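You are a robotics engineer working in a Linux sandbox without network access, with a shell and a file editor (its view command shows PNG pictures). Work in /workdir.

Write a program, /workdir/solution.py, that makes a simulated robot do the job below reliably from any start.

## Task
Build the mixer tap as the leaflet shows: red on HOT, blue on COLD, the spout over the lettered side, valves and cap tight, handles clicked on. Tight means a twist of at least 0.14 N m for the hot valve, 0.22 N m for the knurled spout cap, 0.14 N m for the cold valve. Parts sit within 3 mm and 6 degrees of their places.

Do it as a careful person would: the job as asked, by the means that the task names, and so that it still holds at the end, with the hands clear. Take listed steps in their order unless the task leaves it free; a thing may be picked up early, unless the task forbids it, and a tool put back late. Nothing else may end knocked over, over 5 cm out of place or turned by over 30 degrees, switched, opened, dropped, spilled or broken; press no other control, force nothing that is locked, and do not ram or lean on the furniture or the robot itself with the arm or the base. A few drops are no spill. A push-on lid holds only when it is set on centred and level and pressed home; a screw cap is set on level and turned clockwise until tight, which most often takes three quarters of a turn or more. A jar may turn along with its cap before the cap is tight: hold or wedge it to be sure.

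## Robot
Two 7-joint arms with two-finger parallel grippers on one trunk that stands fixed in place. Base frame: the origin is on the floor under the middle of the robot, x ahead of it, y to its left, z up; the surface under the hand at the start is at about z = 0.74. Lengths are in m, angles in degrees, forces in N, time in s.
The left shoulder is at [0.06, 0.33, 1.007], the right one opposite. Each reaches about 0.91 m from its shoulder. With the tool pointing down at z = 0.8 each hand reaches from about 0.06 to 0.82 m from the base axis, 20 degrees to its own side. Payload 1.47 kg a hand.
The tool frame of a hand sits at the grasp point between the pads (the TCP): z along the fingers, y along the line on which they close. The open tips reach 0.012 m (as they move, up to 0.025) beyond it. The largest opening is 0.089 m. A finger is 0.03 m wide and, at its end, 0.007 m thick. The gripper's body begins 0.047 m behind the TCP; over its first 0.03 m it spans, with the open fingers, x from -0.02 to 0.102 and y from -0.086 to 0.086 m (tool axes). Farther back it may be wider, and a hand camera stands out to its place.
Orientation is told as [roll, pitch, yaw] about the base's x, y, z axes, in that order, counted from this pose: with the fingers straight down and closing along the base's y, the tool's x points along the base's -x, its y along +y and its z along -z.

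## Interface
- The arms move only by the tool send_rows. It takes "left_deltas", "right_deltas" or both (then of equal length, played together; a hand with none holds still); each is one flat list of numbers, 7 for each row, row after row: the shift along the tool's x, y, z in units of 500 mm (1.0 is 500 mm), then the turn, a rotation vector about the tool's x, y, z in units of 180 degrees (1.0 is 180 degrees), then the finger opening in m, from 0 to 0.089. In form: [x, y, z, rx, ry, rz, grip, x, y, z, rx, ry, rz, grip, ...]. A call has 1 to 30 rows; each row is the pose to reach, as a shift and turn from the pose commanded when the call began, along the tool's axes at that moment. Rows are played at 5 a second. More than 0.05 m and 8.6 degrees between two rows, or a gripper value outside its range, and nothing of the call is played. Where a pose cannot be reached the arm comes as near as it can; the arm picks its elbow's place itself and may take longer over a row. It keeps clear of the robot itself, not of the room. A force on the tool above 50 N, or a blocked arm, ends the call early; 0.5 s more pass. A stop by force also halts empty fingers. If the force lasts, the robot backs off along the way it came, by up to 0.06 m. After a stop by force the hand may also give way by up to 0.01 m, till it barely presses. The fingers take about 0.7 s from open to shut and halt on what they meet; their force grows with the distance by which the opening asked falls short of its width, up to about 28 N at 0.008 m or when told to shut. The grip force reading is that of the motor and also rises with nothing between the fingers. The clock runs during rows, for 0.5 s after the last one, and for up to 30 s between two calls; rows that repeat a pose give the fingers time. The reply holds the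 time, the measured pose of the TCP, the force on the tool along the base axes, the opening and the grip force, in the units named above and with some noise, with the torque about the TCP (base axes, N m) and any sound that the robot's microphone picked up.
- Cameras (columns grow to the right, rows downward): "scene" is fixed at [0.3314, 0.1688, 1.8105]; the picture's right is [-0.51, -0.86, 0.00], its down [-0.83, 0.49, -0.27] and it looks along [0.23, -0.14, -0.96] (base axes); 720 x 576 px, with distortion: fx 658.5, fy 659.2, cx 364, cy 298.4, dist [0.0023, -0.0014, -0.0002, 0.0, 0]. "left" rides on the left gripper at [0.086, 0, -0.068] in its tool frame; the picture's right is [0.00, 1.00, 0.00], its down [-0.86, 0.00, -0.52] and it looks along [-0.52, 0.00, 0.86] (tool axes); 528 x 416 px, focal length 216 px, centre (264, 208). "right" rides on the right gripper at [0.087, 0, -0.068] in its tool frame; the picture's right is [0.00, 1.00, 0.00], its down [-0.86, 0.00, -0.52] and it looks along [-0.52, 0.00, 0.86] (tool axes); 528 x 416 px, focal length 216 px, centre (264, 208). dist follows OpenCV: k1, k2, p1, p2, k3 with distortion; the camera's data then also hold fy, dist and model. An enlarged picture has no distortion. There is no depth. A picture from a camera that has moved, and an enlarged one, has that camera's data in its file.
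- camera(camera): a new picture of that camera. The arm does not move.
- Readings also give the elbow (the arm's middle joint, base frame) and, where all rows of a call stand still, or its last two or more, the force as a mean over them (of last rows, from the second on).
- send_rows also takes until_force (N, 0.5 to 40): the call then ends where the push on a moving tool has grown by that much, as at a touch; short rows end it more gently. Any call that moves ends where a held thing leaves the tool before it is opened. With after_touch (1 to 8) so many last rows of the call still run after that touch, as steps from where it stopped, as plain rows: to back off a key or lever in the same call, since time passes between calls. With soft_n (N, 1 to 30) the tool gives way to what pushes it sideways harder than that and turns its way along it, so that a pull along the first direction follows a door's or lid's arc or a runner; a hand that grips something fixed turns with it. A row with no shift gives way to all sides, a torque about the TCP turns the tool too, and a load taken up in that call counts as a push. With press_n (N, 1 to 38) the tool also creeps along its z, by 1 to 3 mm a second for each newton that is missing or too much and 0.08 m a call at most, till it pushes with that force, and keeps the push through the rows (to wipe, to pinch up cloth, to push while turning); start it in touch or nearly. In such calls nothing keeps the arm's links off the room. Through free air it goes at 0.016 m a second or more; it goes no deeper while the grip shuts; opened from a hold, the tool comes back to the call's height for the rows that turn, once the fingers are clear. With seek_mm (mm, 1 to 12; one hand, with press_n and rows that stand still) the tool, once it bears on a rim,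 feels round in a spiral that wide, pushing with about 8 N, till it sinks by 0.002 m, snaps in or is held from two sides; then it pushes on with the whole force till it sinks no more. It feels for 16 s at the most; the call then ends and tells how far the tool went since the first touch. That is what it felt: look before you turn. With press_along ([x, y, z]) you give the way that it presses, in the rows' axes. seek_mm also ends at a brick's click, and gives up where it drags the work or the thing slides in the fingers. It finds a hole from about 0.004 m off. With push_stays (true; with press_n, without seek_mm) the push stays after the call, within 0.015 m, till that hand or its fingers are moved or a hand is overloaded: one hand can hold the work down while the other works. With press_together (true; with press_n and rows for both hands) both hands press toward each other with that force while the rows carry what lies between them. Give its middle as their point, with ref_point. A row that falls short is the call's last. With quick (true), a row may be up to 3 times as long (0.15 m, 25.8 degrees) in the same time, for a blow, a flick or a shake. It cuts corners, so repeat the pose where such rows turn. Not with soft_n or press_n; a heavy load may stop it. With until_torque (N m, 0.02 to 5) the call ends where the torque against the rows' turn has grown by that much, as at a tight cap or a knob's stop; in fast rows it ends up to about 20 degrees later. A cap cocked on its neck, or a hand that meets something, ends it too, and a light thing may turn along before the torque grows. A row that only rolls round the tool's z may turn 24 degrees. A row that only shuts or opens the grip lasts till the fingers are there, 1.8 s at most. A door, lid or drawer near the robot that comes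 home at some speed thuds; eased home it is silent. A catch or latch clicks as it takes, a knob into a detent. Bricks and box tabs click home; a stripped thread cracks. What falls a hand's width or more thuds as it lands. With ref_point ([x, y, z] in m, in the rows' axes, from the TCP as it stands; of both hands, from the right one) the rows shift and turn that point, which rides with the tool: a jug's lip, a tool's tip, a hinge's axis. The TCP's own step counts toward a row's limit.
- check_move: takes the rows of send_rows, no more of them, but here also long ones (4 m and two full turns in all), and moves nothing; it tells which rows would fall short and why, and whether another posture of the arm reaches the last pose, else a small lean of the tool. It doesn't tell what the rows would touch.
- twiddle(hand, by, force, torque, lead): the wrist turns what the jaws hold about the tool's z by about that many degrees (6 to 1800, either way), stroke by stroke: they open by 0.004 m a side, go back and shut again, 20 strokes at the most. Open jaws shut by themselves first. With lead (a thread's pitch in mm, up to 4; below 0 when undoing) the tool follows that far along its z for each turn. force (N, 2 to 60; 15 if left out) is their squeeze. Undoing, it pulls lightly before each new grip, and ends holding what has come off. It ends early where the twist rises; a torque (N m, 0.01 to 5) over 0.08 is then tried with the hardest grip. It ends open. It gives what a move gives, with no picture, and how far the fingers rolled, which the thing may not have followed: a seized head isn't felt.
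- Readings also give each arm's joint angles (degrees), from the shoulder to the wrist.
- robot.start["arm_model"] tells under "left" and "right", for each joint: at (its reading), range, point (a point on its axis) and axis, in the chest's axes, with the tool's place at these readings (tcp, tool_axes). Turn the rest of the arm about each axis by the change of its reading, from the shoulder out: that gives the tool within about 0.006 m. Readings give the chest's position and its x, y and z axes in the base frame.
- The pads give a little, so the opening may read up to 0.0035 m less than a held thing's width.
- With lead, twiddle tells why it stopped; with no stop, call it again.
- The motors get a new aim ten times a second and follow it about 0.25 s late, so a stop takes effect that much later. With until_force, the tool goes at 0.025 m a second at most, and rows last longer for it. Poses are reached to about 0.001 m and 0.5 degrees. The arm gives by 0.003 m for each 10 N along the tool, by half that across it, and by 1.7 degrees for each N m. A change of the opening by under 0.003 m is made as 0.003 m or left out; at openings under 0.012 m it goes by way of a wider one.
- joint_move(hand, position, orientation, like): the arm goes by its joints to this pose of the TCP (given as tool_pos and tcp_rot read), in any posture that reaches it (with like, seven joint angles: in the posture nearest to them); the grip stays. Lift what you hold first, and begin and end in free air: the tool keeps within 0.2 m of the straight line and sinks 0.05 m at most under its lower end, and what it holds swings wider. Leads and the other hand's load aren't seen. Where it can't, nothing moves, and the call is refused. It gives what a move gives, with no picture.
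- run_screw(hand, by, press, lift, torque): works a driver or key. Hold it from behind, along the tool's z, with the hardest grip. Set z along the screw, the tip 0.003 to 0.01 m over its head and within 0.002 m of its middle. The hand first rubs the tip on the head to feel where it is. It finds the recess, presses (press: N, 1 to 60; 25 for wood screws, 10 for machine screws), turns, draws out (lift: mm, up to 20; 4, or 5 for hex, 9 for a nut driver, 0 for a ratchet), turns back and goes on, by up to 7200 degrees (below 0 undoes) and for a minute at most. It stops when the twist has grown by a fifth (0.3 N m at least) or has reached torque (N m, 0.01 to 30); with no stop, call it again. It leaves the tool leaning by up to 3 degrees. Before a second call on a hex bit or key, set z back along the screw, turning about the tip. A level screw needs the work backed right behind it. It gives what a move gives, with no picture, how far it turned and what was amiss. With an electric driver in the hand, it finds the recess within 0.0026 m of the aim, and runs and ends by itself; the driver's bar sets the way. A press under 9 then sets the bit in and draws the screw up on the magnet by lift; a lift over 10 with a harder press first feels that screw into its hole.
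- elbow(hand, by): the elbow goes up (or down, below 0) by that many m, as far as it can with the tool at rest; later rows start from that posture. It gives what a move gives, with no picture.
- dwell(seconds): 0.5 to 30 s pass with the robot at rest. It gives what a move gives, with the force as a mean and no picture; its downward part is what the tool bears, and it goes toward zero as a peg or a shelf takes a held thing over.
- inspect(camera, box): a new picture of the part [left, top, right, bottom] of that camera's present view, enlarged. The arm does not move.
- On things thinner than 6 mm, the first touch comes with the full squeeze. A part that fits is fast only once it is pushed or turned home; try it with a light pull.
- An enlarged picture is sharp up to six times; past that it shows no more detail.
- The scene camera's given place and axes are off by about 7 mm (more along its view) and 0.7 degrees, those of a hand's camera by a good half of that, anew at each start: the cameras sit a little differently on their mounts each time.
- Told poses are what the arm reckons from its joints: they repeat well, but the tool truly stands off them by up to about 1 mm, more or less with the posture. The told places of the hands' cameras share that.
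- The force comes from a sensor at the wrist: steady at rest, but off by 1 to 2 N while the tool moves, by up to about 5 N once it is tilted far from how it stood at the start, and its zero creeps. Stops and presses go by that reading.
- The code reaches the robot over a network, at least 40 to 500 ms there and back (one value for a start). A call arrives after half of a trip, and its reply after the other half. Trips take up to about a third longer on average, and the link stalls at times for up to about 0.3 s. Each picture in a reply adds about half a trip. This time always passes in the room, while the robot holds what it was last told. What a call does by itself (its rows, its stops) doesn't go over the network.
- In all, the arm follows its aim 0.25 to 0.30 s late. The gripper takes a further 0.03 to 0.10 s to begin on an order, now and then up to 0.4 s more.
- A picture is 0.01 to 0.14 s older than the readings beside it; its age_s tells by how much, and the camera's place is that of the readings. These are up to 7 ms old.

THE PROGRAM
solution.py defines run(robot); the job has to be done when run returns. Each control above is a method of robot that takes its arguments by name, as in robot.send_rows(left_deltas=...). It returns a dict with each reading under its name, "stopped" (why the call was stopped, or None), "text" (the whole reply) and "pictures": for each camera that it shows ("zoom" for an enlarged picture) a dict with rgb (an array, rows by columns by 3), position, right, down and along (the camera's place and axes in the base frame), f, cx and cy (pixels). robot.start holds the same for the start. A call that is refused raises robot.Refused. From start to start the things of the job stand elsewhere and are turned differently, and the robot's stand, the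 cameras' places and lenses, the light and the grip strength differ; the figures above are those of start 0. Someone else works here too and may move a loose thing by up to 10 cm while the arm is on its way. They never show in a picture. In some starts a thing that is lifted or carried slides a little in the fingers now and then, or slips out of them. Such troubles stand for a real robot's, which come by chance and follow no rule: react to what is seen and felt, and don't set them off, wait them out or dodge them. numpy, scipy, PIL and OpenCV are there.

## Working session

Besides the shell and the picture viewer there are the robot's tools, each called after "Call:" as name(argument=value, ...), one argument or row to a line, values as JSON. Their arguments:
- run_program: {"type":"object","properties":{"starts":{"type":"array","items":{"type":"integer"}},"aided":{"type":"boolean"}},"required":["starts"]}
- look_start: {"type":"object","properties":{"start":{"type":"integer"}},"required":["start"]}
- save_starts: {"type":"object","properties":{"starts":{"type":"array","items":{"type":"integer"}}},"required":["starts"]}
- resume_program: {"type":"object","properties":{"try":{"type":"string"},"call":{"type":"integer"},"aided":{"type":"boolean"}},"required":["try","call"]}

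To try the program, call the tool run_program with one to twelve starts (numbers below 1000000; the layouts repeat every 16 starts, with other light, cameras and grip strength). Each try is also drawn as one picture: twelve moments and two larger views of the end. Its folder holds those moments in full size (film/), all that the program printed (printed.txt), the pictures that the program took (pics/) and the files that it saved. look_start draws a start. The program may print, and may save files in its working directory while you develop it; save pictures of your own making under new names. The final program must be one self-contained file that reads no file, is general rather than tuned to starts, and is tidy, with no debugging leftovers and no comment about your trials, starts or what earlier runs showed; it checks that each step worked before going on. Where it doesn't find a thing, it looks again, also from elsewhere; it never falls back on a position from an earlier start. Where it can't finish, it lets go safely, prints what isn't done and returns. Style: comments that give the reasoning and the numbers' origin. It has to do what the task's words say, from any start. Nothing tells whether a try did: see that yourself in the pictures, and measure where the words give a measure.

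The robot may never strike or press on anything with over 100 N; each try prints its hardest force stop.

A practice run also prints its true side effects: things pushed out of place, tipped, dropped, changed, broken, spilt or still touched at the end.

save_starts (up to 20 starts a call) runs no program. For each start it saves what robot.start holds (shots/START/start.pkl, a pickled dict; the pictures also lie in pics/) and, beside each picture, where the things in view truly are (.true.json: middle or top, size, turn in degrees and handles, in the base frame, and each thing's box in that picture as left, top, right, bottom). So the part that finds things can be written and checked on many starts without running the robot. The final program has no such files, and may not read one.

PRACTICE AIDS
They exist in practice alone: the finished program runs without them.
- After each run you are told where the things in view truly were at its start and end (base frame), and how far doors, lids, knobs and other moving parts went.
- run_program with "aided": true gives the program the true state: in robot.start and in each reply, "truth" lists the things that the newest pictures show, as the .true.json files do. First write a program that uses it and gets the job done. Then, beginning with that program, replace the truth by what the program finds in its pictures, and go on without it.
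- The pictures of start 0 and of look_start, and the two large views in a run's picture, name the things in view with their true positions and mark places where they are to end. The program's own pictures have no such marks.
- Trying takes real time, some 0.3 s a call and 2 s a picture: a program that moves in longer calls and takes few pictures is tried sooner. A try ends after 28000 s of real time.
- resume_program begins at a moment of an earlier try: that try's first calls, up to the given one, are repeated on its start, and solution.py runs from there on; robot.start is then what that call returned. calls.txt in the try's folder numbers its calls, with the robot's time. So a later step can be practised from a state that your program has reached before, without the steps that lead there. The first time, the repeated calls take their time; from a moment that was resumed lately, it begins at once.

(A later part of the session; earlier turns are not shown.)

```bash
cd /workdir; ls; ls dev dev/src; wc -l dev/src/*.py; ls runs | tail -20
```

```text
dev
pics
runs
shots
show_truth.py
solution.py
start0
dev:
aid.py
aid2.py
ba.py
build.py
calls.py
cmd.py
core.py
d1.py
d2.py
d3.py
d4.py
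d5.py
dry.py
dryall.sh
e1.py
e2.py
lay0.pkl
lay2.pkl
lay3.pkl
lay5.pkl
lib0.py
lo.py
meas.py
meas2.py
mont.py
off.py
pv.py
replay.py
rg.py
shapefit.py
shapefit2.py
sn.py
src
src_old1
src_old2
src_old3
sv.py
t1.py
t2.py
t3.py
t4.py
t5.py
t6.py
t7.py
t8.py
top.py
tr.py
tw.py
v.pkl
v2.pkl
x1.py
x2.py
x3.py
x4.py
x5.py
x6.py
xl.npy

dev/src:
a_geometry.py
b_models.py
c_vision.py
d_arm.py
e_plan.py
f_bench.py
g_job.py
h_steps.py
  252 dev/src/a_geometry.py
  114 dev/src/b_models.py
  239 dev/src/c_vision.py
  187 dev/src/d_arm.py
  125 dev/src/e_plan.py
  371 dev/src/f_bench.py
  187 dev/src/g_job.py
  384 dev/src/h_steps.py
 1859 total
016_start3
016_start5
016_start6
016_start8
017_start32
017_start33
017_start35
017_start38
017_start42
017_start44
017_start45
017_start47
018_start50
018_start52
018_start53
018_start55
018_start56
018_start57
018_start59
018_start62
```

```bash
cd /workdir; cat dev/src/a_geometry.py dev/src/b_models.py
```

```text
"""Build the mixer tap as its leaflet shows.

Every thing on the table has a small measured model: edges for the cameras and
solids for clearance.  The hand cameras are calibrated on the deck, each part is
found by fitting its edges, and it is looked at again before it is gripped, in
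the fingers, and after it is let go.  Lengths are in mm and angles in degrees;
metres appear only in the calls to the robot.  Poses are 4 x 4 matrices.
"""
import itertools
from functools import cached_property, lru_cache

import cv2
import numpy as np
from scipy.spatial.transform import Rotation

TABLE = 740.0       # height of the table top, from the robot's description
UP = np.array([0.0, 0.0, 1.0])
HERE = np.zeros((1, 3))


class Trouble(Exception):
    """A step went wrong in a way that a fresh look and a new attempt may mend."""


# ------------------------------------------------------------------ geometry

def shift(x=0.0, y=0.0, z=0.0):
    pose = np.eye(4)
    pose[:3, 3] = x, y, z
    return pose


def turn(x=0.0, y=0.0, z=0.0):
    """The turn given by a rotation vector in degrees."""
    pose = np.eye(4)
    pose[:3, :3] = cv2.Rodrigues(np.radians([x, y, z], dtype=float))[0]
    return pose


def turn_of(pose):
    return Rotation.from_matrix(pose[:3, :3]).as_rotvec(degrees=True)


def inverse(pose):
    return shift(*(-pose[:3, 3] @ pose[:3, :3])) @ axes_of(pose).T


def axes_of(pose):
    axes = np.eye(4)
    axes[:3, :3] = pose[:3, :3]
    return axes


def apply(pose, points):
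    return np.asarray(points, float) @ pose[:3, :3].T + pose[:3, 3]


def length(vectors):
    return np.sqrt(np.einsum('...i,...i', vectors, vectors))


def unit(vectors):
    vectors = np.asarray(vectors, float)
    return vectors / np.maximum(length(vectors), 1e-9)[..., None]


def bearing(vector):
    return np.degrees(np.arctan2(vector[1], vector[0]))


def between(a, b):
    return np.degrees(np.arccos(np.clip(unit(a) @ unit(b), -1, 1)))


def wrapped(angle, period=360.0):
    return (angle + period / 2) % period - period / 2


def swing(a, b):
    """The shortest turn that takes direction a to direction b."""
    return turn(*(unit(np.cross(a, b)) * between(a, b)))


def frame_of(y, z):
    """Axes with y along a direction, and z as near to another as may be."""
    x, axes = unit(np.cross(y, z)), np.eye(4)
    axes[:3, :3] = np.c_[x, unit(y), np.cross(x, unit(y))]
    return axes


def grid(*ranges):
    return np.stack(np.meshgrid(*ranges, indexing='ij'), -1).reshape(-1, len(ranges))


def steps(half, step):
    count = int(round(half / step))
    return np.arange(-count, count + 1) * float(step)


class Shape:
    """Edges that a camera can see and solids that take up room, in a thing's own frame."""

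    def __init__(self):
        self.points, self.tangents = np.zeros((0, 3)), np.zeros((0, 3))
        self.rods, self.balls, self.solids = [], [], []
        self.skin = np.zeros((0, 3))        # points on the solids, for clearance tests

    def _edge(self, points, tangents):
        self.points = np.vstack([self.points, points])
        self.tangents = np.vstack([self.tangents, np.broadcast_to(tangents, points.shape)])

    def _solid(self, distance, skin):
        self.solids.append(distance)
        self.skin = np.vstack([self.skin, skin])
        self.middle = (self.skin.min(0) + self.skin.max(0)) / 2
        self.radius = length(self.skin - self.middle).max()

    @staticmethod
    def _spokes(count):
        angle = np.arange(count) * 2 * np.pi / count
        return np.c_[np.cos(angle), np.sin(angle), np.zeros(count)]

    def circles(self, *radius_height, at=(0, 0)):
        for radius, z in radius_height:
            spokes = self._spokes(int(16 + 1.3 * radius))
            self._edge(spokes * radius + [*at, z], np.cross(UP, spokes))
        return self

    def line(self, a, b, count):
        # The ends are left out, because corners are rounded.
        a, b = np.array(a, float), np.array(b, float)
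        self._edge(np.linspace(a, b, count + 2)[1:-1], unit(b - a))
        return self

    def polygon(self, corners, count):
        for a, b in zip(corners, np.roll(corners, 1, axis=0)):
            self.line(a, b, count)
        return self

    def rod(self, a, b, radius, count=7):
        """A round bar, of which the camera sees two outlines that depend on where it stands."""
        self.rods.append((np.linspace(a, b, count + 2)[1:-1], unit(np.subtract(b, a)), radius))
        return self

    def tube(self, inner, outer, low, high, at=(0, 0)):
        def distance(p):
            r = np.hypot(p[..., 0] - at[0], p[..., 1] - at[1])
            radial = np.maximum(r - outer, inner - r) if inner else r - outer
            axial = np.maximum(p[..., 2] - high, low - p[..., 2])
            return (np.hypot(np.maximum(radial, 0), np.maximum(axial, 0))
                    + np.minimum(np.maximum(radial, axial), 0))
        levels = np.linspace(low, high, int((high - low) / 12) + 2)
        self._solid(distance, np.vstack([self._spokes(18) * outer + [*at, z] for z in levels]))
        return self

    def box(self, low, high, pose=np.eye(4), pitch=12):
        low, high = np.minimum(low, high), np.maximum(low, high)
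        back = inverse(pose)

        def distance(p):
            out = np.abs(apply(back, p) - (low + high) / 2) - (high - low) / 2
            return length(np.maximum(out, 0)) + np.minimum(out.max(-1), 0)
        lattice = grid(*[np.linspace(a, b, int((b - a) / pitch) + 2) for a, b in zip(low, high)])
        self._solid(distance, apply(pose, lattice[((lattice == low) | (lattice == high)).any(1)]))
        return self

    def capsule(self, a, b, radius):
        a, b = np.array(a, float), np.array(b, float)

        def distance(p):
            along = np.clip((p - a) @ (b - a) / max((b - a) @ (b - a), 1e-9), 0, 1)
            return length(p - a - along[..., None] * (b - a)) - radius
        core = np.linspace(a, b, int(length(b - a) / 12) + 1 + bool((a != b).any()))
        rays = unit([r for r in grid(*[(-1, 0, 1)] * 3) if 0 < np.abs(r).sum() < 3])
        self._solid(distance, (core[:, None] + rays * radius).reshape(-1, 3))
        return self

    def add(self, other, pose):
        """Take in another shape that sits at a pose on this one."""
        back = inverse(pose)
        self._edge(apply(pose, other.points), other.tangents @ pose[:3, :3].T)
        self.rods += [(apply(pose, core), pose[:3, :3] @ axis, r) for core, axis, r in other.rods]
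        self.balls += [(apply(pose, centre), r) for centre, r in other.balls]
        self._solid(lambda p: other.distance(apply(back, p)), apply(pose, other.skin))
        return self

    def distance(self, points):
        return np.min([solid(points) for solid in self.solids], axis=0)

    def outline(self, eye):
        """Edge points and their tangents as seen from `eye`, hidden ones included."""
        points, tangents = [self.points], [self.tangents]
        for core, axis, radius in self.rods:
            out = eye - core[0] - axis * ((eye - core[0]) @ axis)
            ratio = min(radius / max(length(out), 1e-6), 1.0)
            for side in (-1, 1):
                across = side * np.cross(axis, unit(out)) * np.sqrt(1 - ratio ** 2)
                points.append(core + radius * (unit(out) * ratio + across))
                tangents.append(np.tile(axis, (len(core), 1)))
        for centre, radius in self.balls:
            spokes = apply(swing(UP, eye - centre), self._spokes(14))
            points.append(centre + spokes * radius)
            tangents.append(np.cross(unit(eye - centre), spokes))
        return np.vstack(points), np.vstack(tangents)


class Body:
    """A shape at a pose in the robot's base frame."""

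    def __init__(self, shape, pose, name='', colour=None):
        self.shape, self.pose, self.name, self.colour = shape, pose, name, colour
        self.kind = name, colour

    @property
    def middle(self):
        return apply(self.pose, self.shape.middle)

    @property
    def hub(self):
        """The point of its axis that is half way up."""
        return apply(self.pose, self.shape.middle * UP)

    @property
    def tilt(self):
        return between(self.pose[:3, 2], UP)

    def at(self, pose):
        return Body(self.shape, pose, self.name, self.colour)

    def skin(self):
        return apply(self.pose, self.shape.skin)

    def distance(self, points, cap=30.0):
        """Signed distance of the points from this body, counted up to `cap`."""
        local = apply(inverse(self.pose), points)
        near = ((local > self.shape.skin.min(0) - cap)
                & (local < self.shape.skin.max(0) + cap)).all(-1)
        result = np.full(near.shape, cap)
        if near.any():
            result[near] = np.minimum(self.shape.distance(local[near]), cap)
        return result


def gap(body, others):
    """The least distance from a body to the table and to the other bodies."""
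    skin = body.skin()
    least = skin[:, 2].min() - TABLE
    for other in others:
        if length(other.middle - body.middle) < other.shape.radius + body.shape.radius + 30:
            least = min(least, other.distance(skin).min())
    return least


# -------------------------------------------------------------------- models
# All sizes were measured on enlarged pictures of the parts.  A part's origin is the
# middle of its foot and its z is its axis; the deck's x runs from HOT to COLD and
# its lettered side is towards -y.

FITTING = {'red': (-88.0, 15.0), 'blue': (88.0, 15.0), 'post': (0.0, 15.0)}
LABEL = {'red': np.array([-88.0, -38.0, 33.7]), 'blue': np.array([88.0, -38.0, 33.7])}
FLOORS = {'tray': (150, 140, 4), 'deck': (125, 60, 33)}     # half length, half width, height


def rectangle(middle, half_x, half_y):
    return np.array([[-1, -1, 0], [1, -1, 0], [1, 1, 0], [-1, 1, 0]]) * [half_x, half_y, 0] + middle


def deck_shape():
    shape = Shape().box((-125, -60, 0), FLOORS['deck'], pitch=20)
    for colour in LABEL:
        at = FITTING[colour]
        shape.polygon(rectangle(LABEL[colour], 22.2, 11.05), 14)
        shape.circles((14, 58), (12, 58), (10.75, 56.7), (15.5, 56.5), (15.5, 33), at=at)
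        shape.rod((*at, 33), (*at, 56), 15.5)
        shape.tube(10.75, 15.5, 30, 56.5, at).tube(12, 14, 50, 58, at)
    at = FITTING['post']
    shape.circles((6.5, 108), (8, 95), (11, 92.7), (11, 41), (20, 41), (22, 39), at=at)
    shape.rod((*at, 41), (*at, 92), 11, 12).rod((*at, 95), (*at, 106), 8, 4)
    return shape.tube(0, 21, 33, 41, at).tube(0, 11, 41, 93, at).tube(0, 7.7, 93, 107, at)


def valve_shape():
    shape = Shape().circles((8.8, 0), (3, 56))
    shape.rod((0, 0, 2), (0, 0, 16), 10.1).rod((0, 0, 34), (0, 0, 55), 4, 9)
    corners = np.array([apply(turn(z=60 * k), (0, 15.0, 0)) for k in range(6)])
    shape.polygon(corners + 16 * UP, 6).polygon(corners + 33 * UP, 6)
    for corner in corners:
        shape.line(corner + 16 * UP, corner + 33 * UP, 8)
    for k in range(3):      # three crossed slabs make the hexagon, 26 across its flats
        shape.box((-13, -7.5, 16), (13, 7.5, 33.5), turn(z=60 * k))
    return shape.tube(0, 9.7, 0.5, 16).tube(0, 4, 33, 55.5)


def handle_shape():
    shape = Shape().circles((9, 28), (10.9, 0)).rod((0, 0, 0), (0, 0, 16), 10.9, 5)
    for k in range(4):
        root, neck, ball = (apply(turn(z=90 * k), (r, 0, 18.2)) for r in (10.5, 17.5, 22.6))
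        shape.rod(root, neck, 4.2, 3).capsule(root, neck, 4.2).capsule(ball, ball, 5.85)
        shape.balls.append((ball, 5.85))
    return shape.tube(0, 10.9, 0, 26).tube(0, 9, 26, 28)


def spout_shape():
    """The neck runs along +x."""
    shape = Shape().circles((19, 45), (13, 45), (11.5, 43.5), (19, 0))
    shape.rod((0, 0, 0), (0, 0, 45), 19, 10).tube(11.5, 19, 0, 44.5)
    neck = [(x, 0, z) for x, z in ((24, 24), (36, 24), (72, 58), (110, 58), (116, 50), (116, 38))]
    for a, b in zip(neck, neck[1:]):
        shape.capsule(a, b, 8.9)
        if length(np.subtract(a, b)) > 11:
            shape.rod(a, b, 8.9, int(length(np.subtract(a, b)) / 4))
    shape.circles((10.4, 21.5), (10.4, 35.6), at=(116, 0)).tube(0, 10.4, 21.5, 35.6, (116, 0))
    return shape.rod((116, 0, 21), (116, 0, 36), 10.4, 4)


def tray_shape():
    shape = Shape().box((-150, -140, 0), FLOORS['tray'], pitch=100)
    for side in (-1, 1):
        shape.box((side * 150, -140, 0), (side * 145, 140, 14), pitch=100)
        shape.box((-150, side * 140, 0), (150, side * 135, 14), pitch=100)
    return shape.polygon(rectangle((0, 0, 14), 149, 139), 24)


def leaflet_shape():
    """An A3 card on a stand that leans back along +x from its lower edge."""
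    lean = shift(z=6) @ turn(y=30)
    shape = Shape().box((0, -210, -6), (4, 210, 297), lean, pitch=100)
    corners = [(0, -210, 0), (0, 210, 0), (0, 210, 297), (0, -210, 297)]
    return shape.polygon(apply(lean, corners), 30)


SHAPES = {
    'deck': deck_shape(), 'valve': valve_shape(), 'handle': handle_shape(),
    'spout': spout_shape(), 'tray': tray_shape(), 'leaflet': leaflet_shape(),
    'base ring': Shape().circles((23, 12), (16.2, 12), (26, 9), (26, 0), (16.2, 1.5))
                        .tube(16.2, 26, 0, 9).tube(16.2, 23, 9, 12),
    'glide ring': Shape().circles((19, 9), (11.6, 8), (19, 0), (11.6, 1)).tube(11.6, 19, 0, 9),
    'shroud': Shape().circles((5.1, 36), (19, 34.2), (20.5, 0)).rod((0, 0, 0), (0, 0, 30), 20.5, 9)
                     .tube(17, 20.5, 0, 31).tube(5.1, 19, 31, 34.2).tube(5.1, 8, 34, 36),
    'cap': Shape().circles((19, 16.8), (19, 0)).rod((0, 0, 1), (0, 0, 16), 19, 6)
                  .tube(0, 18.8, 0, 16.8).tube(0, 12, 16, 20.5).tube(0, 4, 20, 23),
    'collar': Shape().circles((15, 9.8), (10.9, 8.8), (15, 0)).tube(10.9, 15, 0, 9.8),
    'peg': Shape().tube(0, 9, 0, 21),
}


def tip_reach(width):
    """How far the finger tips stand beyond the tool point.  The fingers swing on links of
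    55 mm, which gives the 12 mm (open) to 25 mm of the robot's description."""
    return np.sqrt(55 ** 2 - (width / 2 - 9) ** 2) - 30


def hand_shape(width, camera):
    """The gripper at an opening, with its camera (a pose in the tool's frame) and the wrist."""
    shape, half, tip = Shape(), width / 2, tip_reach(width)
    for side in (-1, 1):
        shape.box((-15, side * half, tip - 46), (15, side * (half + 7), tip), pitch=4)
        shape.box((-9, side * (half + 7), tip - 46), (9, side * (half + 14), tip - 7), pitch=7)
        shape.box((-14, side * half, tip - 62), (14, side * (half + 20), tip - 40), pitch=9)
        shape.box((-8, side * half, -90), (8, side * (half + 42), tip - 58))
    shape.box((-22, -52, -85), (22, 52, -47), pitch=9)
    shape.box((-38, -55, -160), (38, 55, -85), pitch=20)
    shape.box((-60, -18, -128), (-30, 18, -76))
    shape.box((-17, -17, -26), (17, 17, 12), camera, pitch=9)
    return shape.tube(0, 48, -300, -160)
```

```bash
cd /workdir; cat dev/src/c_vision.py
```

```text
# -------------------------------------------------------------------- vision

# Priors of a fit, as standard deviations of shifts (mm) and turns (degrees) in x, y, z.
STANDING = (20, 20, 0.02, 0.02, 0.02, 20)       # rests flat on a known surface
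LEANING = (20, 20, 2, 6, 6, 20)                 # rests on it in some other way
FREE = (20, 20, 20, 30, 30, 30)


class View:
    """A hand camera's picture.  Its pose includes the arm's present camera calibration."""

    def __init__(self, picture, arm):
        self.arm, self.rgb = arm, picture['rgb']
        self.focal = float(picture['f'])
        self.centre = np.array([picture['cx'], picture['cy']]) - 0.5    # pixel 0 spans 0 to 1
        self.told = camera_pose(picture)
        self.hand = Body(arm.shape(arm.width), arm.pose)

    @property
    def pose(self):
        return self.told @ self.arm.correction

    def project(self, points):
        """Pixel positions of points, and the size of a pixel there."""
        local = apply(inverse(self.pose), points)
        depth = np.maximum(local[..., 2], 1.0)
        return local[..., :2] * (self.focal / depth)[..., None] + self.centre, depth / self.focal

    def ground(self, pixels, height):
        """Where the rays through these pixels meet a level plane."""
        pixels = np.asarray(pixels, float)
        rays = np.concatenate([(pixels - self.centre) / self.focal,
                               np.ones_like(pixels[..., :1])], -1) @ self.pose[:3, :3].T
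        eye = self.pose[:3, 3]
        return eye + rays * ((height - eye[2]) / np.minimum(rays[..., 2], -1e-3))[..., None]

    def inside(self, pixels, margin=3):
        return ((pixels > margin) & (pixels < np.array(self.rgb.shape[1::-1]) - 1 - margin)).all(-1)

    @lru_cache(maxsize=8)       # a map takes some 2 MB, so only the latest ones are kept
    def tone(self, blur):
        # The square root evens out the contrast of edges in light and in shade.
        return cv2.GaussianBlur(np.sqrt(self.rgb.astype(np.float32)), (0, 0), blur)

    def directions(self, blur):
        """Edge directions as (cos, sin) of twice the angle: length 1 at a clear edge, 0 on
        plain ground.  `blur` (pixels) is how far off an edge still counts."""
        return self._directions(2 ** (round(2 * np.log2(max(blur, 0.7))) / 2))

    @lru_cache(maxsize=24)
    def _directions(self, blur):
        smooth = self.tone(max(0.6, 0.6 * blur))
        gx, gy = (cv2.Sobel(smooth, cv2.CV_32F, *order) / 8 for order in ((1, 0), (0, 1)))
        xx, yy, xy = (cv2.GaussianBlur((a * b).sum(2), (0, 0), 0.6 * blur)
                      for a, b in ((gx, gx), (gy, gy), (gx, gy)))
        # Grain and the wood's figure set the floor under which a gradient is no edge.
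        total = xx + yy + 5 * np.median(xx + yy) + (0.1 / max(1.0, 0.6 * blur)) ** 2
        return np.dstack([(xx - yy) / total, 2 * xy / total])

    @lru_cache(maxsize=16)
    def mask(self, colour):
        """1 where the picture has that colour.  The bounds keep out wood, brass and teal."""
        r, g, b = np.moveaxis(cv2.GaussianBlur(self.rgb, (0, 0), 0.8).astype(np.float32), 2, 0)
        if colour == 'red':
            found = (r > 1.6 * g + 12) & (r - g > 4 * (g - b))
        else:
            found = (b > 1.25 * r + 12) & (b - g > 0.3 * (b - r))
        return found.astype(np.uint8)

    def unhidden(self, points, bodies, near=0.0):
        """Which points have a free line of sight, tested in steps along it from `near` on."""
        eye = self.pose[:3, 3]
        along = np.r_[1:6, 6:20:2, 20:130:5]
        rays = points[:, None] + unit(eye - points)[:, None] * along[along > near][:, None]
        free = np.ones(len(points), bool)
        for body in bodies:
            free &= (body.distance(rays, cap=1.0) > -0.25).all(1)
        return free

    @cached_property
    def hand_depth(self):
        """For every fourth pixel, how far its ray goes till it is within 1 mm of the gripper."""
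        eye = self.pose[:3, 3]
        cells = grid(np.arange(0, self.rgb.shape[0], 4), np.arange(0, self.rgb.shape[1], 4))
        rays = unit(np.c_[(cells[:, ::-1] - self.centre) / self.focal, np.ones(len(cells))])
        rays = rays @ self.pose[:3, :3].T
        depth = np.full(len(cells), 45.0)       # start beyond the camera's own housing
        going = np.ones(len(cells), bool)
        for _ in range(24):                     # each ray strides by its distance to the hand
            room = self.hand.distance(eye + rays[going] * depth[going, None]) - 1
            depth[going] += np.maximum(room, 0)
            going[going] = (room > 0.2) & (depth[going] < 170)
        depth[depth >= 170] = 1e4
        return depth.reshape(-(-self.rgb.shape[0] // 4), -1).astype(np.float32)

    def edges(self, body, others=()):
        """The body's edge points that this view should show, with their tangents."""
        points, tangents = body.shape.outline(apply(inverse(body.pose), self.pose[:3, 3]))
        points, tangents = apply(body.pose, points), tangents @ body.pose[:3, :3].T
        shown = self.unhidden(points, [body, *others])
        return points[shown], tangents[shown]

    def normals(self, points, tangents):
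        along = unit(self.project(points + 0.2 * tangents)[0] - self.project(points)[0])
        return np.stack([-along[..., 1], along[..., 0]], -1)

    def shows(self, points):
        """Which points are in the picture and not behind the gripper."""
        pixels = self.project(points)[0]
        reach = look_up(self.hand_depth, pixels / 4, cv2.INTER_NEAREST, cv2.BORDER_REPLICATE)
        return self.inside(pixels) & (reach > length(points - self.pose[:3, 3]) - 3)


def camera_pose(picture):
    pose = shift(*(np.array(picture['position']) * 1000))
    axes = np.array([picture['right'], picture['down'], picture['along']]).T
    pose[:3, :3] = Rotation.from_matrix(axes).as_matrix()
    return pose


def look_up(image, pixels, how=cv2.INTER_LINEAR, border=cv2.BORDER_CONSTANT):
    flat = pixels.reshape(-1, 2).astype(np.float32)
    padded = np.resize(flat, (len(flat) // 1024 + 1, 1024, 2))     # remap wants a picture
    values = cv2.remap(image, padded, None, how, borderMode=border)
    return values.reshape(-1, *image.shape[2:])[:len(flat)].reshape(pixels.shape[:-1] + image.shape[2:])


def evidence(body, views, offsets, tolerance, others=()):
    """For each offset of the body: the sum over its edge points of how well the pictures bear
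    them out (from -1 to 1), and how many are in view; and the most that a view could show."""
    total, count, expected = np.zeros(len(offsets)), np.zeros(len(offsets)), 1.0
    for view in views:
        points, tangents = view.edges(body, others)
        if not len(points):
            continue
        expected = max(expected, len(points))
        normal = view.normals(points, tangents)
        wanted = np.c_[normal[:, 0] ** 2 - normal[:, 1] ** 2, 2 * normal[:, 0] * normal[:, 1]]
        directions = view.directions(tolerance / view.project(body.middle)[1])
        moved = points + offsets[:, None]
        shown = view.shows(moved)
        found = (look_up(directions, view.project(moved)[0]) * wanted).sum(-1)
        total += (found * shown).sum(1)
        count += shown.sum(1)
    return total, count, expected


def support(body, views, offsets, tolerance, others=()):
    """The mean evidence at each offset: about 0.7 to 0.9 where the body is, under 0.4 elsewhere.
    A few edge points in view are not enough."""
    total, count, expected = evidence(body, views, offsets, tolerance, others)
    return total / np.maximum(count, min(0.6 * expected, 60))


def tint(body, views, others=()):
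    """The share of a coloured part's coloured surface that shows its colour."""
    skin = body.shape.skin
    if body.name == 'valve':
        skin = skin[np.hypot(skin[:, 0], skin[:, 1]) > 12]
    points = apply(body.pose, body.shape.middle + 0.8 * (skin - body.shape.middle))
    values = []
    for view in views:
        shown = view.shows(points) & view.unhidden(points, others)
        values.extend(look_up(view.mask(body.colour), view.project(points[shown])[0]))
    return np.mean(values) if values else 0.0


def match_edges(view, points, tangents, reach):
    """For each point the best edge within `reach` mm across its tangent: how far off it lies
    (mm), how that changes as the point moves, how far it is to be trusted, and a pixel's size."""
    pixels, size = view.project(points)
    normal = view.normals(points, tangents)
    span = max(reach / np.median(size), 2.0)
    offsets = steps(span + 1, 0.5)
    profile = look_up(view.tone(1.0), pixels[:, None] + normal[:, None] * offsets[:, None],
                      cv2.INTER_CUBIC, cv2.BORDER_REPLICATE)
    slope = length(profile[:, 2:] - profile[:, :-2])
    before, here, after = slope[:, :-2], slope[:, 1:-1], slope[:, 2:]
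    worth = here * (here > before) * (here >= after) * np.exp(-1.5 * (offsets[2:-2] / span) ** 2)
    best = np.arange(len(points)), worth.argmax(1)
    bend = np.minimum(before[best] - 2 * here[best] + after[best], -1e-6)
    off = offsets[2:-2][best[1]] + np.clip(0.25 * (before[best] - after[best]) / bend, -0.5, 0.5)
    across = np.c_[normal, -(normal * (pixels - view.centre)).sum(1) / view.focal]
    trust = np.minimum(here[best] / 0.6, 1) * (worth[best] > 0.12)
    return off * size, across @ view.pose[:3, :3].T, trust, size


def merit(body, views, others=()):
    """How well a fitted body matches the pictures: 0.55 to 0.85 if it is the right one, 0.3 on
    other things.  Half is for edges that run the right way, half for their lying just there."""
    close = [np.zeros(1)]
    for view in views:
        points, tangents = view.edges(body, others)
        shown = view.shows(points)
        if shown.sum() >= 6:
            off, _, trust, size = match_edges(view, points[shown], tangents[shown], 1.5)
            close.append(trust * np.exp(-(off / (0.3 + 0.5 * size)) ** 2))
    close = np.concatenate(close)
    return (support(body, views, HERE, 0.9, others)[0] + close.sum() / max(len(close), 40)) / 2


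def fit(body, views, reaches, prior, others=(), frame=np.eye(4), calibrate=None):
    """Move the body onto the edges in the views, by robust least squares over shrinking
    `reaches`.  `prior` is along the axes of `frame`.  With `calibrate`, the mounting of that
    arm's camera is solved for too."""
    body = body.at(body.pose)
    # The cameras sit off by some 4 mm (more along their view) and 0.4 degrees.
    spread = np.r_[prior, (5, 5, 9, 0.5, 0.5, 0.5) if calibrate else [1e-6] * 6]
    moved = np.zeros(12)
    for reach in reaches:
        pivot = shift(*body.middle) @ axes_of(frame)
        rows, offs, weights = [np.zeros((0, 12))], [[]], [[]]
        for view in views:
            points, tangents = view.edges(body, others)
            shown = view.shows(points)
            if shown.sum() < 6:
                continue
            off, across, trust, size = match_edges(view, points[shown], tangents[shown], reach)
            columns = []
            for base, sign in ((pivot, 1), (view.pose, -1)):
                local, push = apply(inverse(base), points[shown]), sign * across @ base[:3, :3]
                columns += [push, np.radians(np.cross(local, push))]
            rows.append(np.hstack(columns))
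            offs.append(off)
            # Neighbouring points share their errors, so each counts for less than its 0.3 pixels.
            weights.append(trust / np.maximum(1.4 * size, 0.2) ** 2)
        rows, offs, weights = np.vstack(rows), np.concatenate(offs), np.concatenate(weights)
        step = np.zeros(12)
        for scale in (reach, reach / 2, reach / 4, reach / 4):
            robust = weights / (1 + ((rows @ step - offs) / scale) ** 2)
            step = np.linalg.solve(rows.T @ (rows * robust[:, None]) + np.diag(spread ** -2.0),
                                   rows.T @ (robust * offs) - moved / spread ** 2)
        moved += step
        body.pose = pivot @ shift(*step[:3]) @ turn(*step[3:6]) @ inverse(pivot) @ body.pose
        if calibrate:
            calibrate.correction = calibrate.correction @ shift(*step[6:9]) @ turn(*step[9:])
    return body
```

```bash
cd /workdir; cat dev/src/d_arm.py dev/src/e_plan.py
```

```text
# ---------------------------------------------------------------------- arms

DOWN = np.diag([-1.0, 1.0, -1.0, 1.0])      # the tool's axes at roll, pitch and yaw 0
OPEN = 89.0
SHUT = 0.0
GIVE = np.array([0.15, 0.15, 0.3])          # mm for each N, with the tool upright


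def tool_pose(position, yaw, lean=(0.0, 0.0)):
    """The tool at a yaw, then leant by a level rotation vector."""
    return shift(*position) @ turn(*lean) @ turn(z=yaw) @ DOWN


def yaw_and_lean(pose):
    lean = swing(-UP, pose[:3, 2])
    return bearing(-(lean.T @ pose)[:3, 0]), turn_of(lean)[:2]


class Arm:
    def __init__(self, robot, side):
        self.robot, self.side = robot, side
        self.sign = 1 if side == 'left' else -1
        model, chest = robot.start['arm_model'][side], robot.start['chest position']
        self.shoulder = (np.array(model['point'][1]) + chest) * 1000
        self.reply = robot.start
        self.grip = OPEN
        self.picture = robot.start['pictures'][side]
        self.mount = inverse(self.pose) @ camera_pose(self.picture)
        self.correction, self.calibrated = np.eye(4), False
        self.shapes = {}
        self.first = View(self.picture, self)
        self.heard = ''

    def read(self, name):
        return np.array(self.reply[f'{self.side}_{name}'])

    @property
    def pose(self):
        pose = shift(*(self.read('tool_pos') * 1000))
        pose[:3, :3] = Rotation.from_euler('xyz', self.read('tcp_rot'), degrees=True).as_matrix()
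        return pose @ DOWN

    @property
    def width(self):
        return float(self.read('gripper_width')) * 1000

    def shape(self, width):
        width = int(round(width))
        if width not in self.shapes:
            self.shapes[width] = hand_shape(width, self.mount)
        return self.shapes[width]

    def posture(self, pose):
        """With the elbow up: the reach to spare (mm), the wrist's bend, and the last joint's
        angle from the middle of its range.  From the arm's model: upper arm 298, forearm 351,
        then 76 across and 247 along the tool."""
        axis = pose[:3, 2]
        out = pose[:3, 3] - 247 * axis - self.shoulder
        out = out - 76 * unit(out - axis * (out @ axis))
        span = length(out)
        dip = np.arccos(np.clip((351 ** 2 + span ** 2 - 298 ** 2) / (2 * 351 * span), -1, 1))
        dip += np.radians(13)       # the forearm is cranked by 77 mm in 343
        under = unit(unit(out) * unit(out)[2] - UP)
        forearm = unit(out) * np.cos(dip) + under * np.sin(dip)
        return 649 - span, between(forearm, axis), bearing(forearm @ pose[:3, :3])

    def ease(self, pose):
        """How comfortably the arm takes this pose: below 0 it can't, 1 is as good as any.  It
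        must be neither stretched nor folded, nor its wrist straight or wound to its end."""
        spare, bend, roll = self.posture(pose)
        return min((spare - 3) / 40, (410 - spare) / 50, (bend - 15) / 20, (160 - abs(roll)) / 35, 1.0)

    def send(self, poses, grips=None, **options):
        """Play rows through these poses, 30 to a call; returns why it stopped, if it did.
        Rows are reckoned from the measured pose, which makes up for the arm's lag."""
        grips = grips or [self.grip] * len(poses)
        for first in range(0, len(poses), 30):
            back, rows = inverse(self.pose), []
            for pose, self.grip in zip(poses[first:first + 30], grips[first:]):
                step = back @ pose
                rows += [*(step[:3, 3] / 500), *(turn_of(step) / 180), self.grip / 1000]
            self.reply = self.robot.send_rows(
                **{f'{self.side}_deltas': [float(value) for value in rows]}, **options)
            self.heard += str(self.reply.get('heard') or '')
            if self.reply['stopped']:
                return self.reply['stopped']
        return None

    def way(self, start, goal, stride=35.0):
        """Poses along the straight way to the goal.  The yaw goes the way round on which the
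        camera never points at the shoulder, for there the last joint meets its end."""
        ends = []
        for pose in (start, goal):
            yaw, lean = yaw_and_lean(pose)
            nominal = bearing(pose[:3, 3] - self.shoulder) + 180 * self.sign + self.posture(pose)[2]
            ends.append(np.r_[pose[:3, 3], nominal + wrapped(yaw - nominal), lean])
        change = ends[1] - ends[0]
        # Rows may differ by 50 mm and 8.6 degrees; the first also makes up a tracking error.
        count = int(max(length(change[:3]) / stride, length(change[3:]) / 7.5)) + 1
        return [tool_pose(v[:3], v[3], v[4:]) for v in np.linspace(*ends, count + 1)[1:]]

    def error(self, goal):
        step = inverse(self.pose) @ goal
        return length(step[:3, 3]), length(turn_of(step))

    def through(self, goals, stride):
        poses = [self.pose]
        for goal in goals:
            if length((goal - poses[-1])[:3]).max() > 0.002:
                poses += self.way(poses[-1], goal, stride)
        return poses[1:] + poses[-1:]

    def move(self, *goals, stride=40.0):
        """Go through the goals in straight lines."""
        for ahead in (goals, goals[-1:]):
            stopped = self.send(self.through(ahead, stride))
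            miss, twist = self.error(goals[-1])
            if stopped or miss > 40 or twist > 10:
                break
            if miss < 6 and twist < 3:
                return
        raise Trouble(f'the {self.side} arm {stopped or "fell short"}')

    def feel(self, *goals, force=5.0):
        """Go slowly through the goals till something pushes back; returns the mm still to go."""
        self.send(self.through(goals, 4.5), until_force=force)
        return self.error(goals[-1])[0]

    def ease_off(self, rest):
        """Take the load off the tool, which gives 0.3 mm for each N along it and half that across.
        `rest` is what the force read in free air."""
        self.send([shift(*((self.read('wrist_force') - rest) * GIVE)) @ self.pose] * 3)

    def push(self, most, rest):
        """Push down in steps of some 6 N till something snaps in or `most` N are reached.  Left
        to itself the arm would push sideways too, so each step yields to that."""
        self.heard = ''
        for _ in range(20):
            load = self.read('wrist_force') - rest
            if 'snap' in self.heard or load[2] > most - 1:
                break
            change = np.r_[load[:2], -min(most - load[2], 6.5)]
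            if self.send([shift(*(change * GIVE)) @ self.pose] * 3):
                break
        self.ease_off(rest)

    def set_grip(self, width):
        self.grip = float(np.clip(width, SHUT, OPEN))
        self.send([self.pose] * 2)

    @property
    def twisted(self):
        """Rows let the elbow wander.  With it up, the third joint is near 0; far from there
        the first three joints soon meet their ends."""
        return abs(self.read('joint angles')[2]) > 70

    def untwist(self, goal):
        """Go by the joints to an upright pose in free air, with the elbow up."""
        azimuth = bearing(goal[:3, 3] - self.shoulder)
        like = [-self.sign * azimuth, 10, 0, 100, 0, 80, self.sign * self.posture(goal)[2]]
        angles = Rotation.from_matrix((goal @ DOWN)[:3, :3]).as_euler('xyz', degrees=True)
        self.reply = self.robot.joint_move(hand=self.side, position=(goal[:3, 3] / 1000).tolist(),
                                           orientation=angles.tolist(), like=[float(a) for a in like])

    def aim(self, point, yaw, distance, slant=None):
        """The tool pose from which the camera looks straight at a point, `slant` degrees off
        the vertical; left out, the tool stays upright."""
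        pose = tool_pose((0, 0, 0), yaw)
        if slant is not None:
            pose = pose @ turn(y=between(self.mount[:3, 2], UP) - slant)
        return shift(*(point - apply(pose @ self.mount, distance * UP))) @ pose

    def view(self, points=None):
        """A picture enlarged to hold the points; the sharpest it gets is 6 times."""
        size = np.array(self.picture['rgb'].shape[1::-1], float)
        low, high = np.zeros(2), size
        if points is not None:
            local = apply(inverse(self.pose @ self.mount @ self.correction), points)
            pixels = local[:, :2] / np.maximum(local[:, 2:], 1) * self.picture['f']
            pixels = np.clip(pixels + (self.picture['cx'], self.picture['cy']), 0, size)
            box = size * np.clip((np.ptp(pixels, axis=0) / size).max(), 1 / 6, 1)
            low = np.clip((pixels.min(0) + pixels.max(0) - box) / 2, 0, size - box)
            high = low + box
        reply = self.robot.inspect(camera=self.side, box=[int(round(v)) for v in (*low, *high)])
        return View(reply['pictures']['zoom'], self)


# ------------------------------------------------------------------ planning

# Where the pads take a part: its width there, and from where to where along its axis.
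WAIST = {'base ring': (52, 0, 9), 'glide ring': (38, 0, 9), 'shroud': (41, 8, 30),
         'cap': (38, 1, 17), 'spout': (18, -12, 12), 'handle': (57, 14, 22), 'valve': (26, 17, 33)}
# The turn about its axis after which a part looks the same; the others are round.
PERIOD = {'valve': 60, 'handle': 90, 'spout': 360}
# Held by its barrel the spout swings nose down, so the pads take the bend of its neck, where it
# balances.  This is the tool's pose there; the camera is on the barrel's side.
NECK = shift(36, 0, 36) @ DOWN
# Fallen on its side it is taken by the rising stretch of the neck, the axis of this frame.
RISER = shift(54, 0, 41) @ turn(y=46.6)


class Hold:
    """A way to grip a part: the tool's pose in the part's frame, and the width between the pads."""

    def __init__(self, pose, width, spare=7.0):
        self.pose, self.width, self.spare = pose, width, spare

    @property
    def opening(self):
        return self.width + 2 * self.spare


def space_at(points, others, cap=30.0):
    """The distance of each point from the table and from the bodies."""
    return np.min([points[..., 2] - TABLE, *(body.distance(points, cap) for body in others)], axis=0)


def hold_for(part, axes, width, span, spare, lowest, others):
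    """The hold with these tool axes that has most of the span between the pads.  The finger
    tips keep 2 mm off all that is near, and stay above the height `lowest` on the part."""
    across, deep = grid(steps(12, 2), np.arange(-3.5, 24)).T        # the span's middle on the pad
    origins = span.mean(0) - np.c_[across, 0 * deep, tip_reach(width) - deep] @ axes[:3, :3].T
    sides = np.array([0, spare, spare + 7]) + width / 2
    tips = grid(steps(15, 7.5), np.r_[sides, -sides], [tip_reach(width)]) @ axes[:3, :3].T
    # Seen along the closing line, the span is a stroke that crosses the pad.
    stroke = np.linspace(-0.5, 0.5, 17)[:, None] * ((span[1] - span[0]) @ axes[:3, :3])
    inside = (np.abs(across + stroke[:, :1]) < 14.5) & (deep - stroke[:, 2:] > 1)
    worth = inside.mean(0) - 0.012 * np.abs(across) - 0.004 * np.abs(deep - 9)
    usable = (worth > 0.3) & (origins[:, 2] + tips[:, 2].min() > lowest)
    origins, worth = origins[usable], worth[usable]
    points = apply(part.pose, origins[:, None] + tips)
    worth += 0.06 * np.minimum(space_at(points + 4 * UP, others, 6.0).min(1), 5.0)
    worth[space_at(points, others, 6.0).min(1) < 1.7] = 0
    if worth.any():
        return Hold(shift(*origins[worth.argmax()]) @ axes, width, spare)
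    return None


def holds(part, lean, spare, stood, others):
    """Holds with the pads beside the part's axis, on a line that slopes by 38 degrees at most,
    and the tool leant about that line.  `stood` says that the part is to be set on its foot."""
    width, *span = WAIST[part.name]
    if part.name == 'spout' and part.tilt < 30:
        return [Hold(NECK, width, spare)]
    axis, up = RISER if part.name == 'spout' else np.eye(4), part.pose[2, :3]
    span, lowest = apply(axis, np.outer(span, UP)), 1.7 if stood else -np.inf
    spins = [(spin, width) for spin in bearing(up @ axis[:3, :3]) + np.arange(0, 360, 15)]
    if part.name in ('valve', 'handle'):
        spins = [(spin, width) for spin in range(0, 360, PERIOD[part.name])]
    if part.name == 'valve' and part.tilt < 30:
        lowest = 16.0       # its thread sinks 13 mm into the seat
    elif part.name == 'valve':
        spins += [(spin + 30, 30) for spin, _ in spins]     # half way between, the pads read 30
    lines = [((axis @ turn(z=spin))[:3, 1], width) for spin, width in spins]
    ways = [(frame_of(line, up), width, span) for line, width in lines if abs(line @ up) < 0.62]
    if not stood and abs(part.tilt - 90) < 30 and part.name != 'spout':
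        # Hemmed in at its sides, it may still be taken by its two ends.
        hub = part.shape.middle * UP
        ways += [(frame_of(sign * UP, up), 2 * hub[2], np.array([hub, hub])) for sign in (1, -1)]
    others = [body for body in others if body.distance(part.middle[None], 90.0) < 90]
    found = (hold_for(part, frame @ turn(y=lean) @ DOWN, width, span, spare, lowest, others)
             for frame, width, span in ways)
    return [hold for hold in found if hold]


def backed(tool, by):
    """The tool drawn back off a part: straight up, or along the fingers if one is the higher."""
    return shift(z=by) @ tool if abs(tool[2, 1]) < 0.1 else tool @ shift(z=-by)


def room(arm, tool, widths, others):
    """How well the hand fits at a pose: 0 is no more than just, 1 is ample.  The finger tips
    are meant to come near the floor, so the wider margin is asked of a hand raised by 6 mm."""
    ease = arm.ease(tool), arm.ease(backed(tool, 35)) + 0.05
    if min(ease) < 0:
        return min(ease)
    low = min(gap(Body(arm.shape(width), tool), others) for width in widths)
    if low < 0.8:
        return (low - 0.8) / 10
    raised = gap(Body(arm.shape(max(widths)), shift(z=6) @ tool), others)
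    return min(*ease, (low - 0.8) / 0.8, (raised - 0.8) / 6.5, 1.0)


def route(arm, goal, others, held=None):
    """The lowest way up, across and down to the goal on which the hand and its load stay
    clear; failing that, one by way of the free air in front of the shoulder."""
    start, hand = arm.pose, arm.shape(max(arm.width, arm.grip))

    def clearance(pose):
        least = gap(Body(hand, pose), others)
        return min(least, gap(held.at(pose @ inverse(start) @ held.pose), others)) if held else least

    ends = [(end, clearance(end)) for end in (start, goal)]

    def clear(pose):
        # 22 mm allows for a part that slips; less will do only near the ends of the way.
        wanted = min(22, *(room - 2 + 0.3 * length(pose[:3, 3] - end[:3, 3]) for end, room in ends))
        return clearance(pose) > wanted

    out = unit((start[:3, 3] + goal[:3, 3] - 2 * arm.shoulder) * (1, 1, 0))
    for (detour, most), rise in itertools.product(((False, 220), (True, 220), (True, 20)),
                                                  (0, 15, 30, 50, 75, 100, 130, 170, 220)):
        level = min(start[2, 3], goal[2, 3]) + rise
        corners = [shift(z=np.clip(level - pose[2, 3], 0, most)) @ pose for pose in (start, goal)]
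        if detour:
            corners.insert(1, tool_pose(np.r_[(arm.shoulder + 470 * out)[:2], level], bearing(out) + 180))
        poses = [p for a, b in zip(corners, corners[1:]) for p in arm.way(a, b, 15)]
        least = min(0.05, arm.ease(start), arm.ease(goal)) - 0.05
        if all(arm.ease(pose) > least for pose in poses) and all(map(clear, poses[::-1])):
            return corners + [goal]
    raise Trouble(f'no free way for the {arm.side} arm')
```

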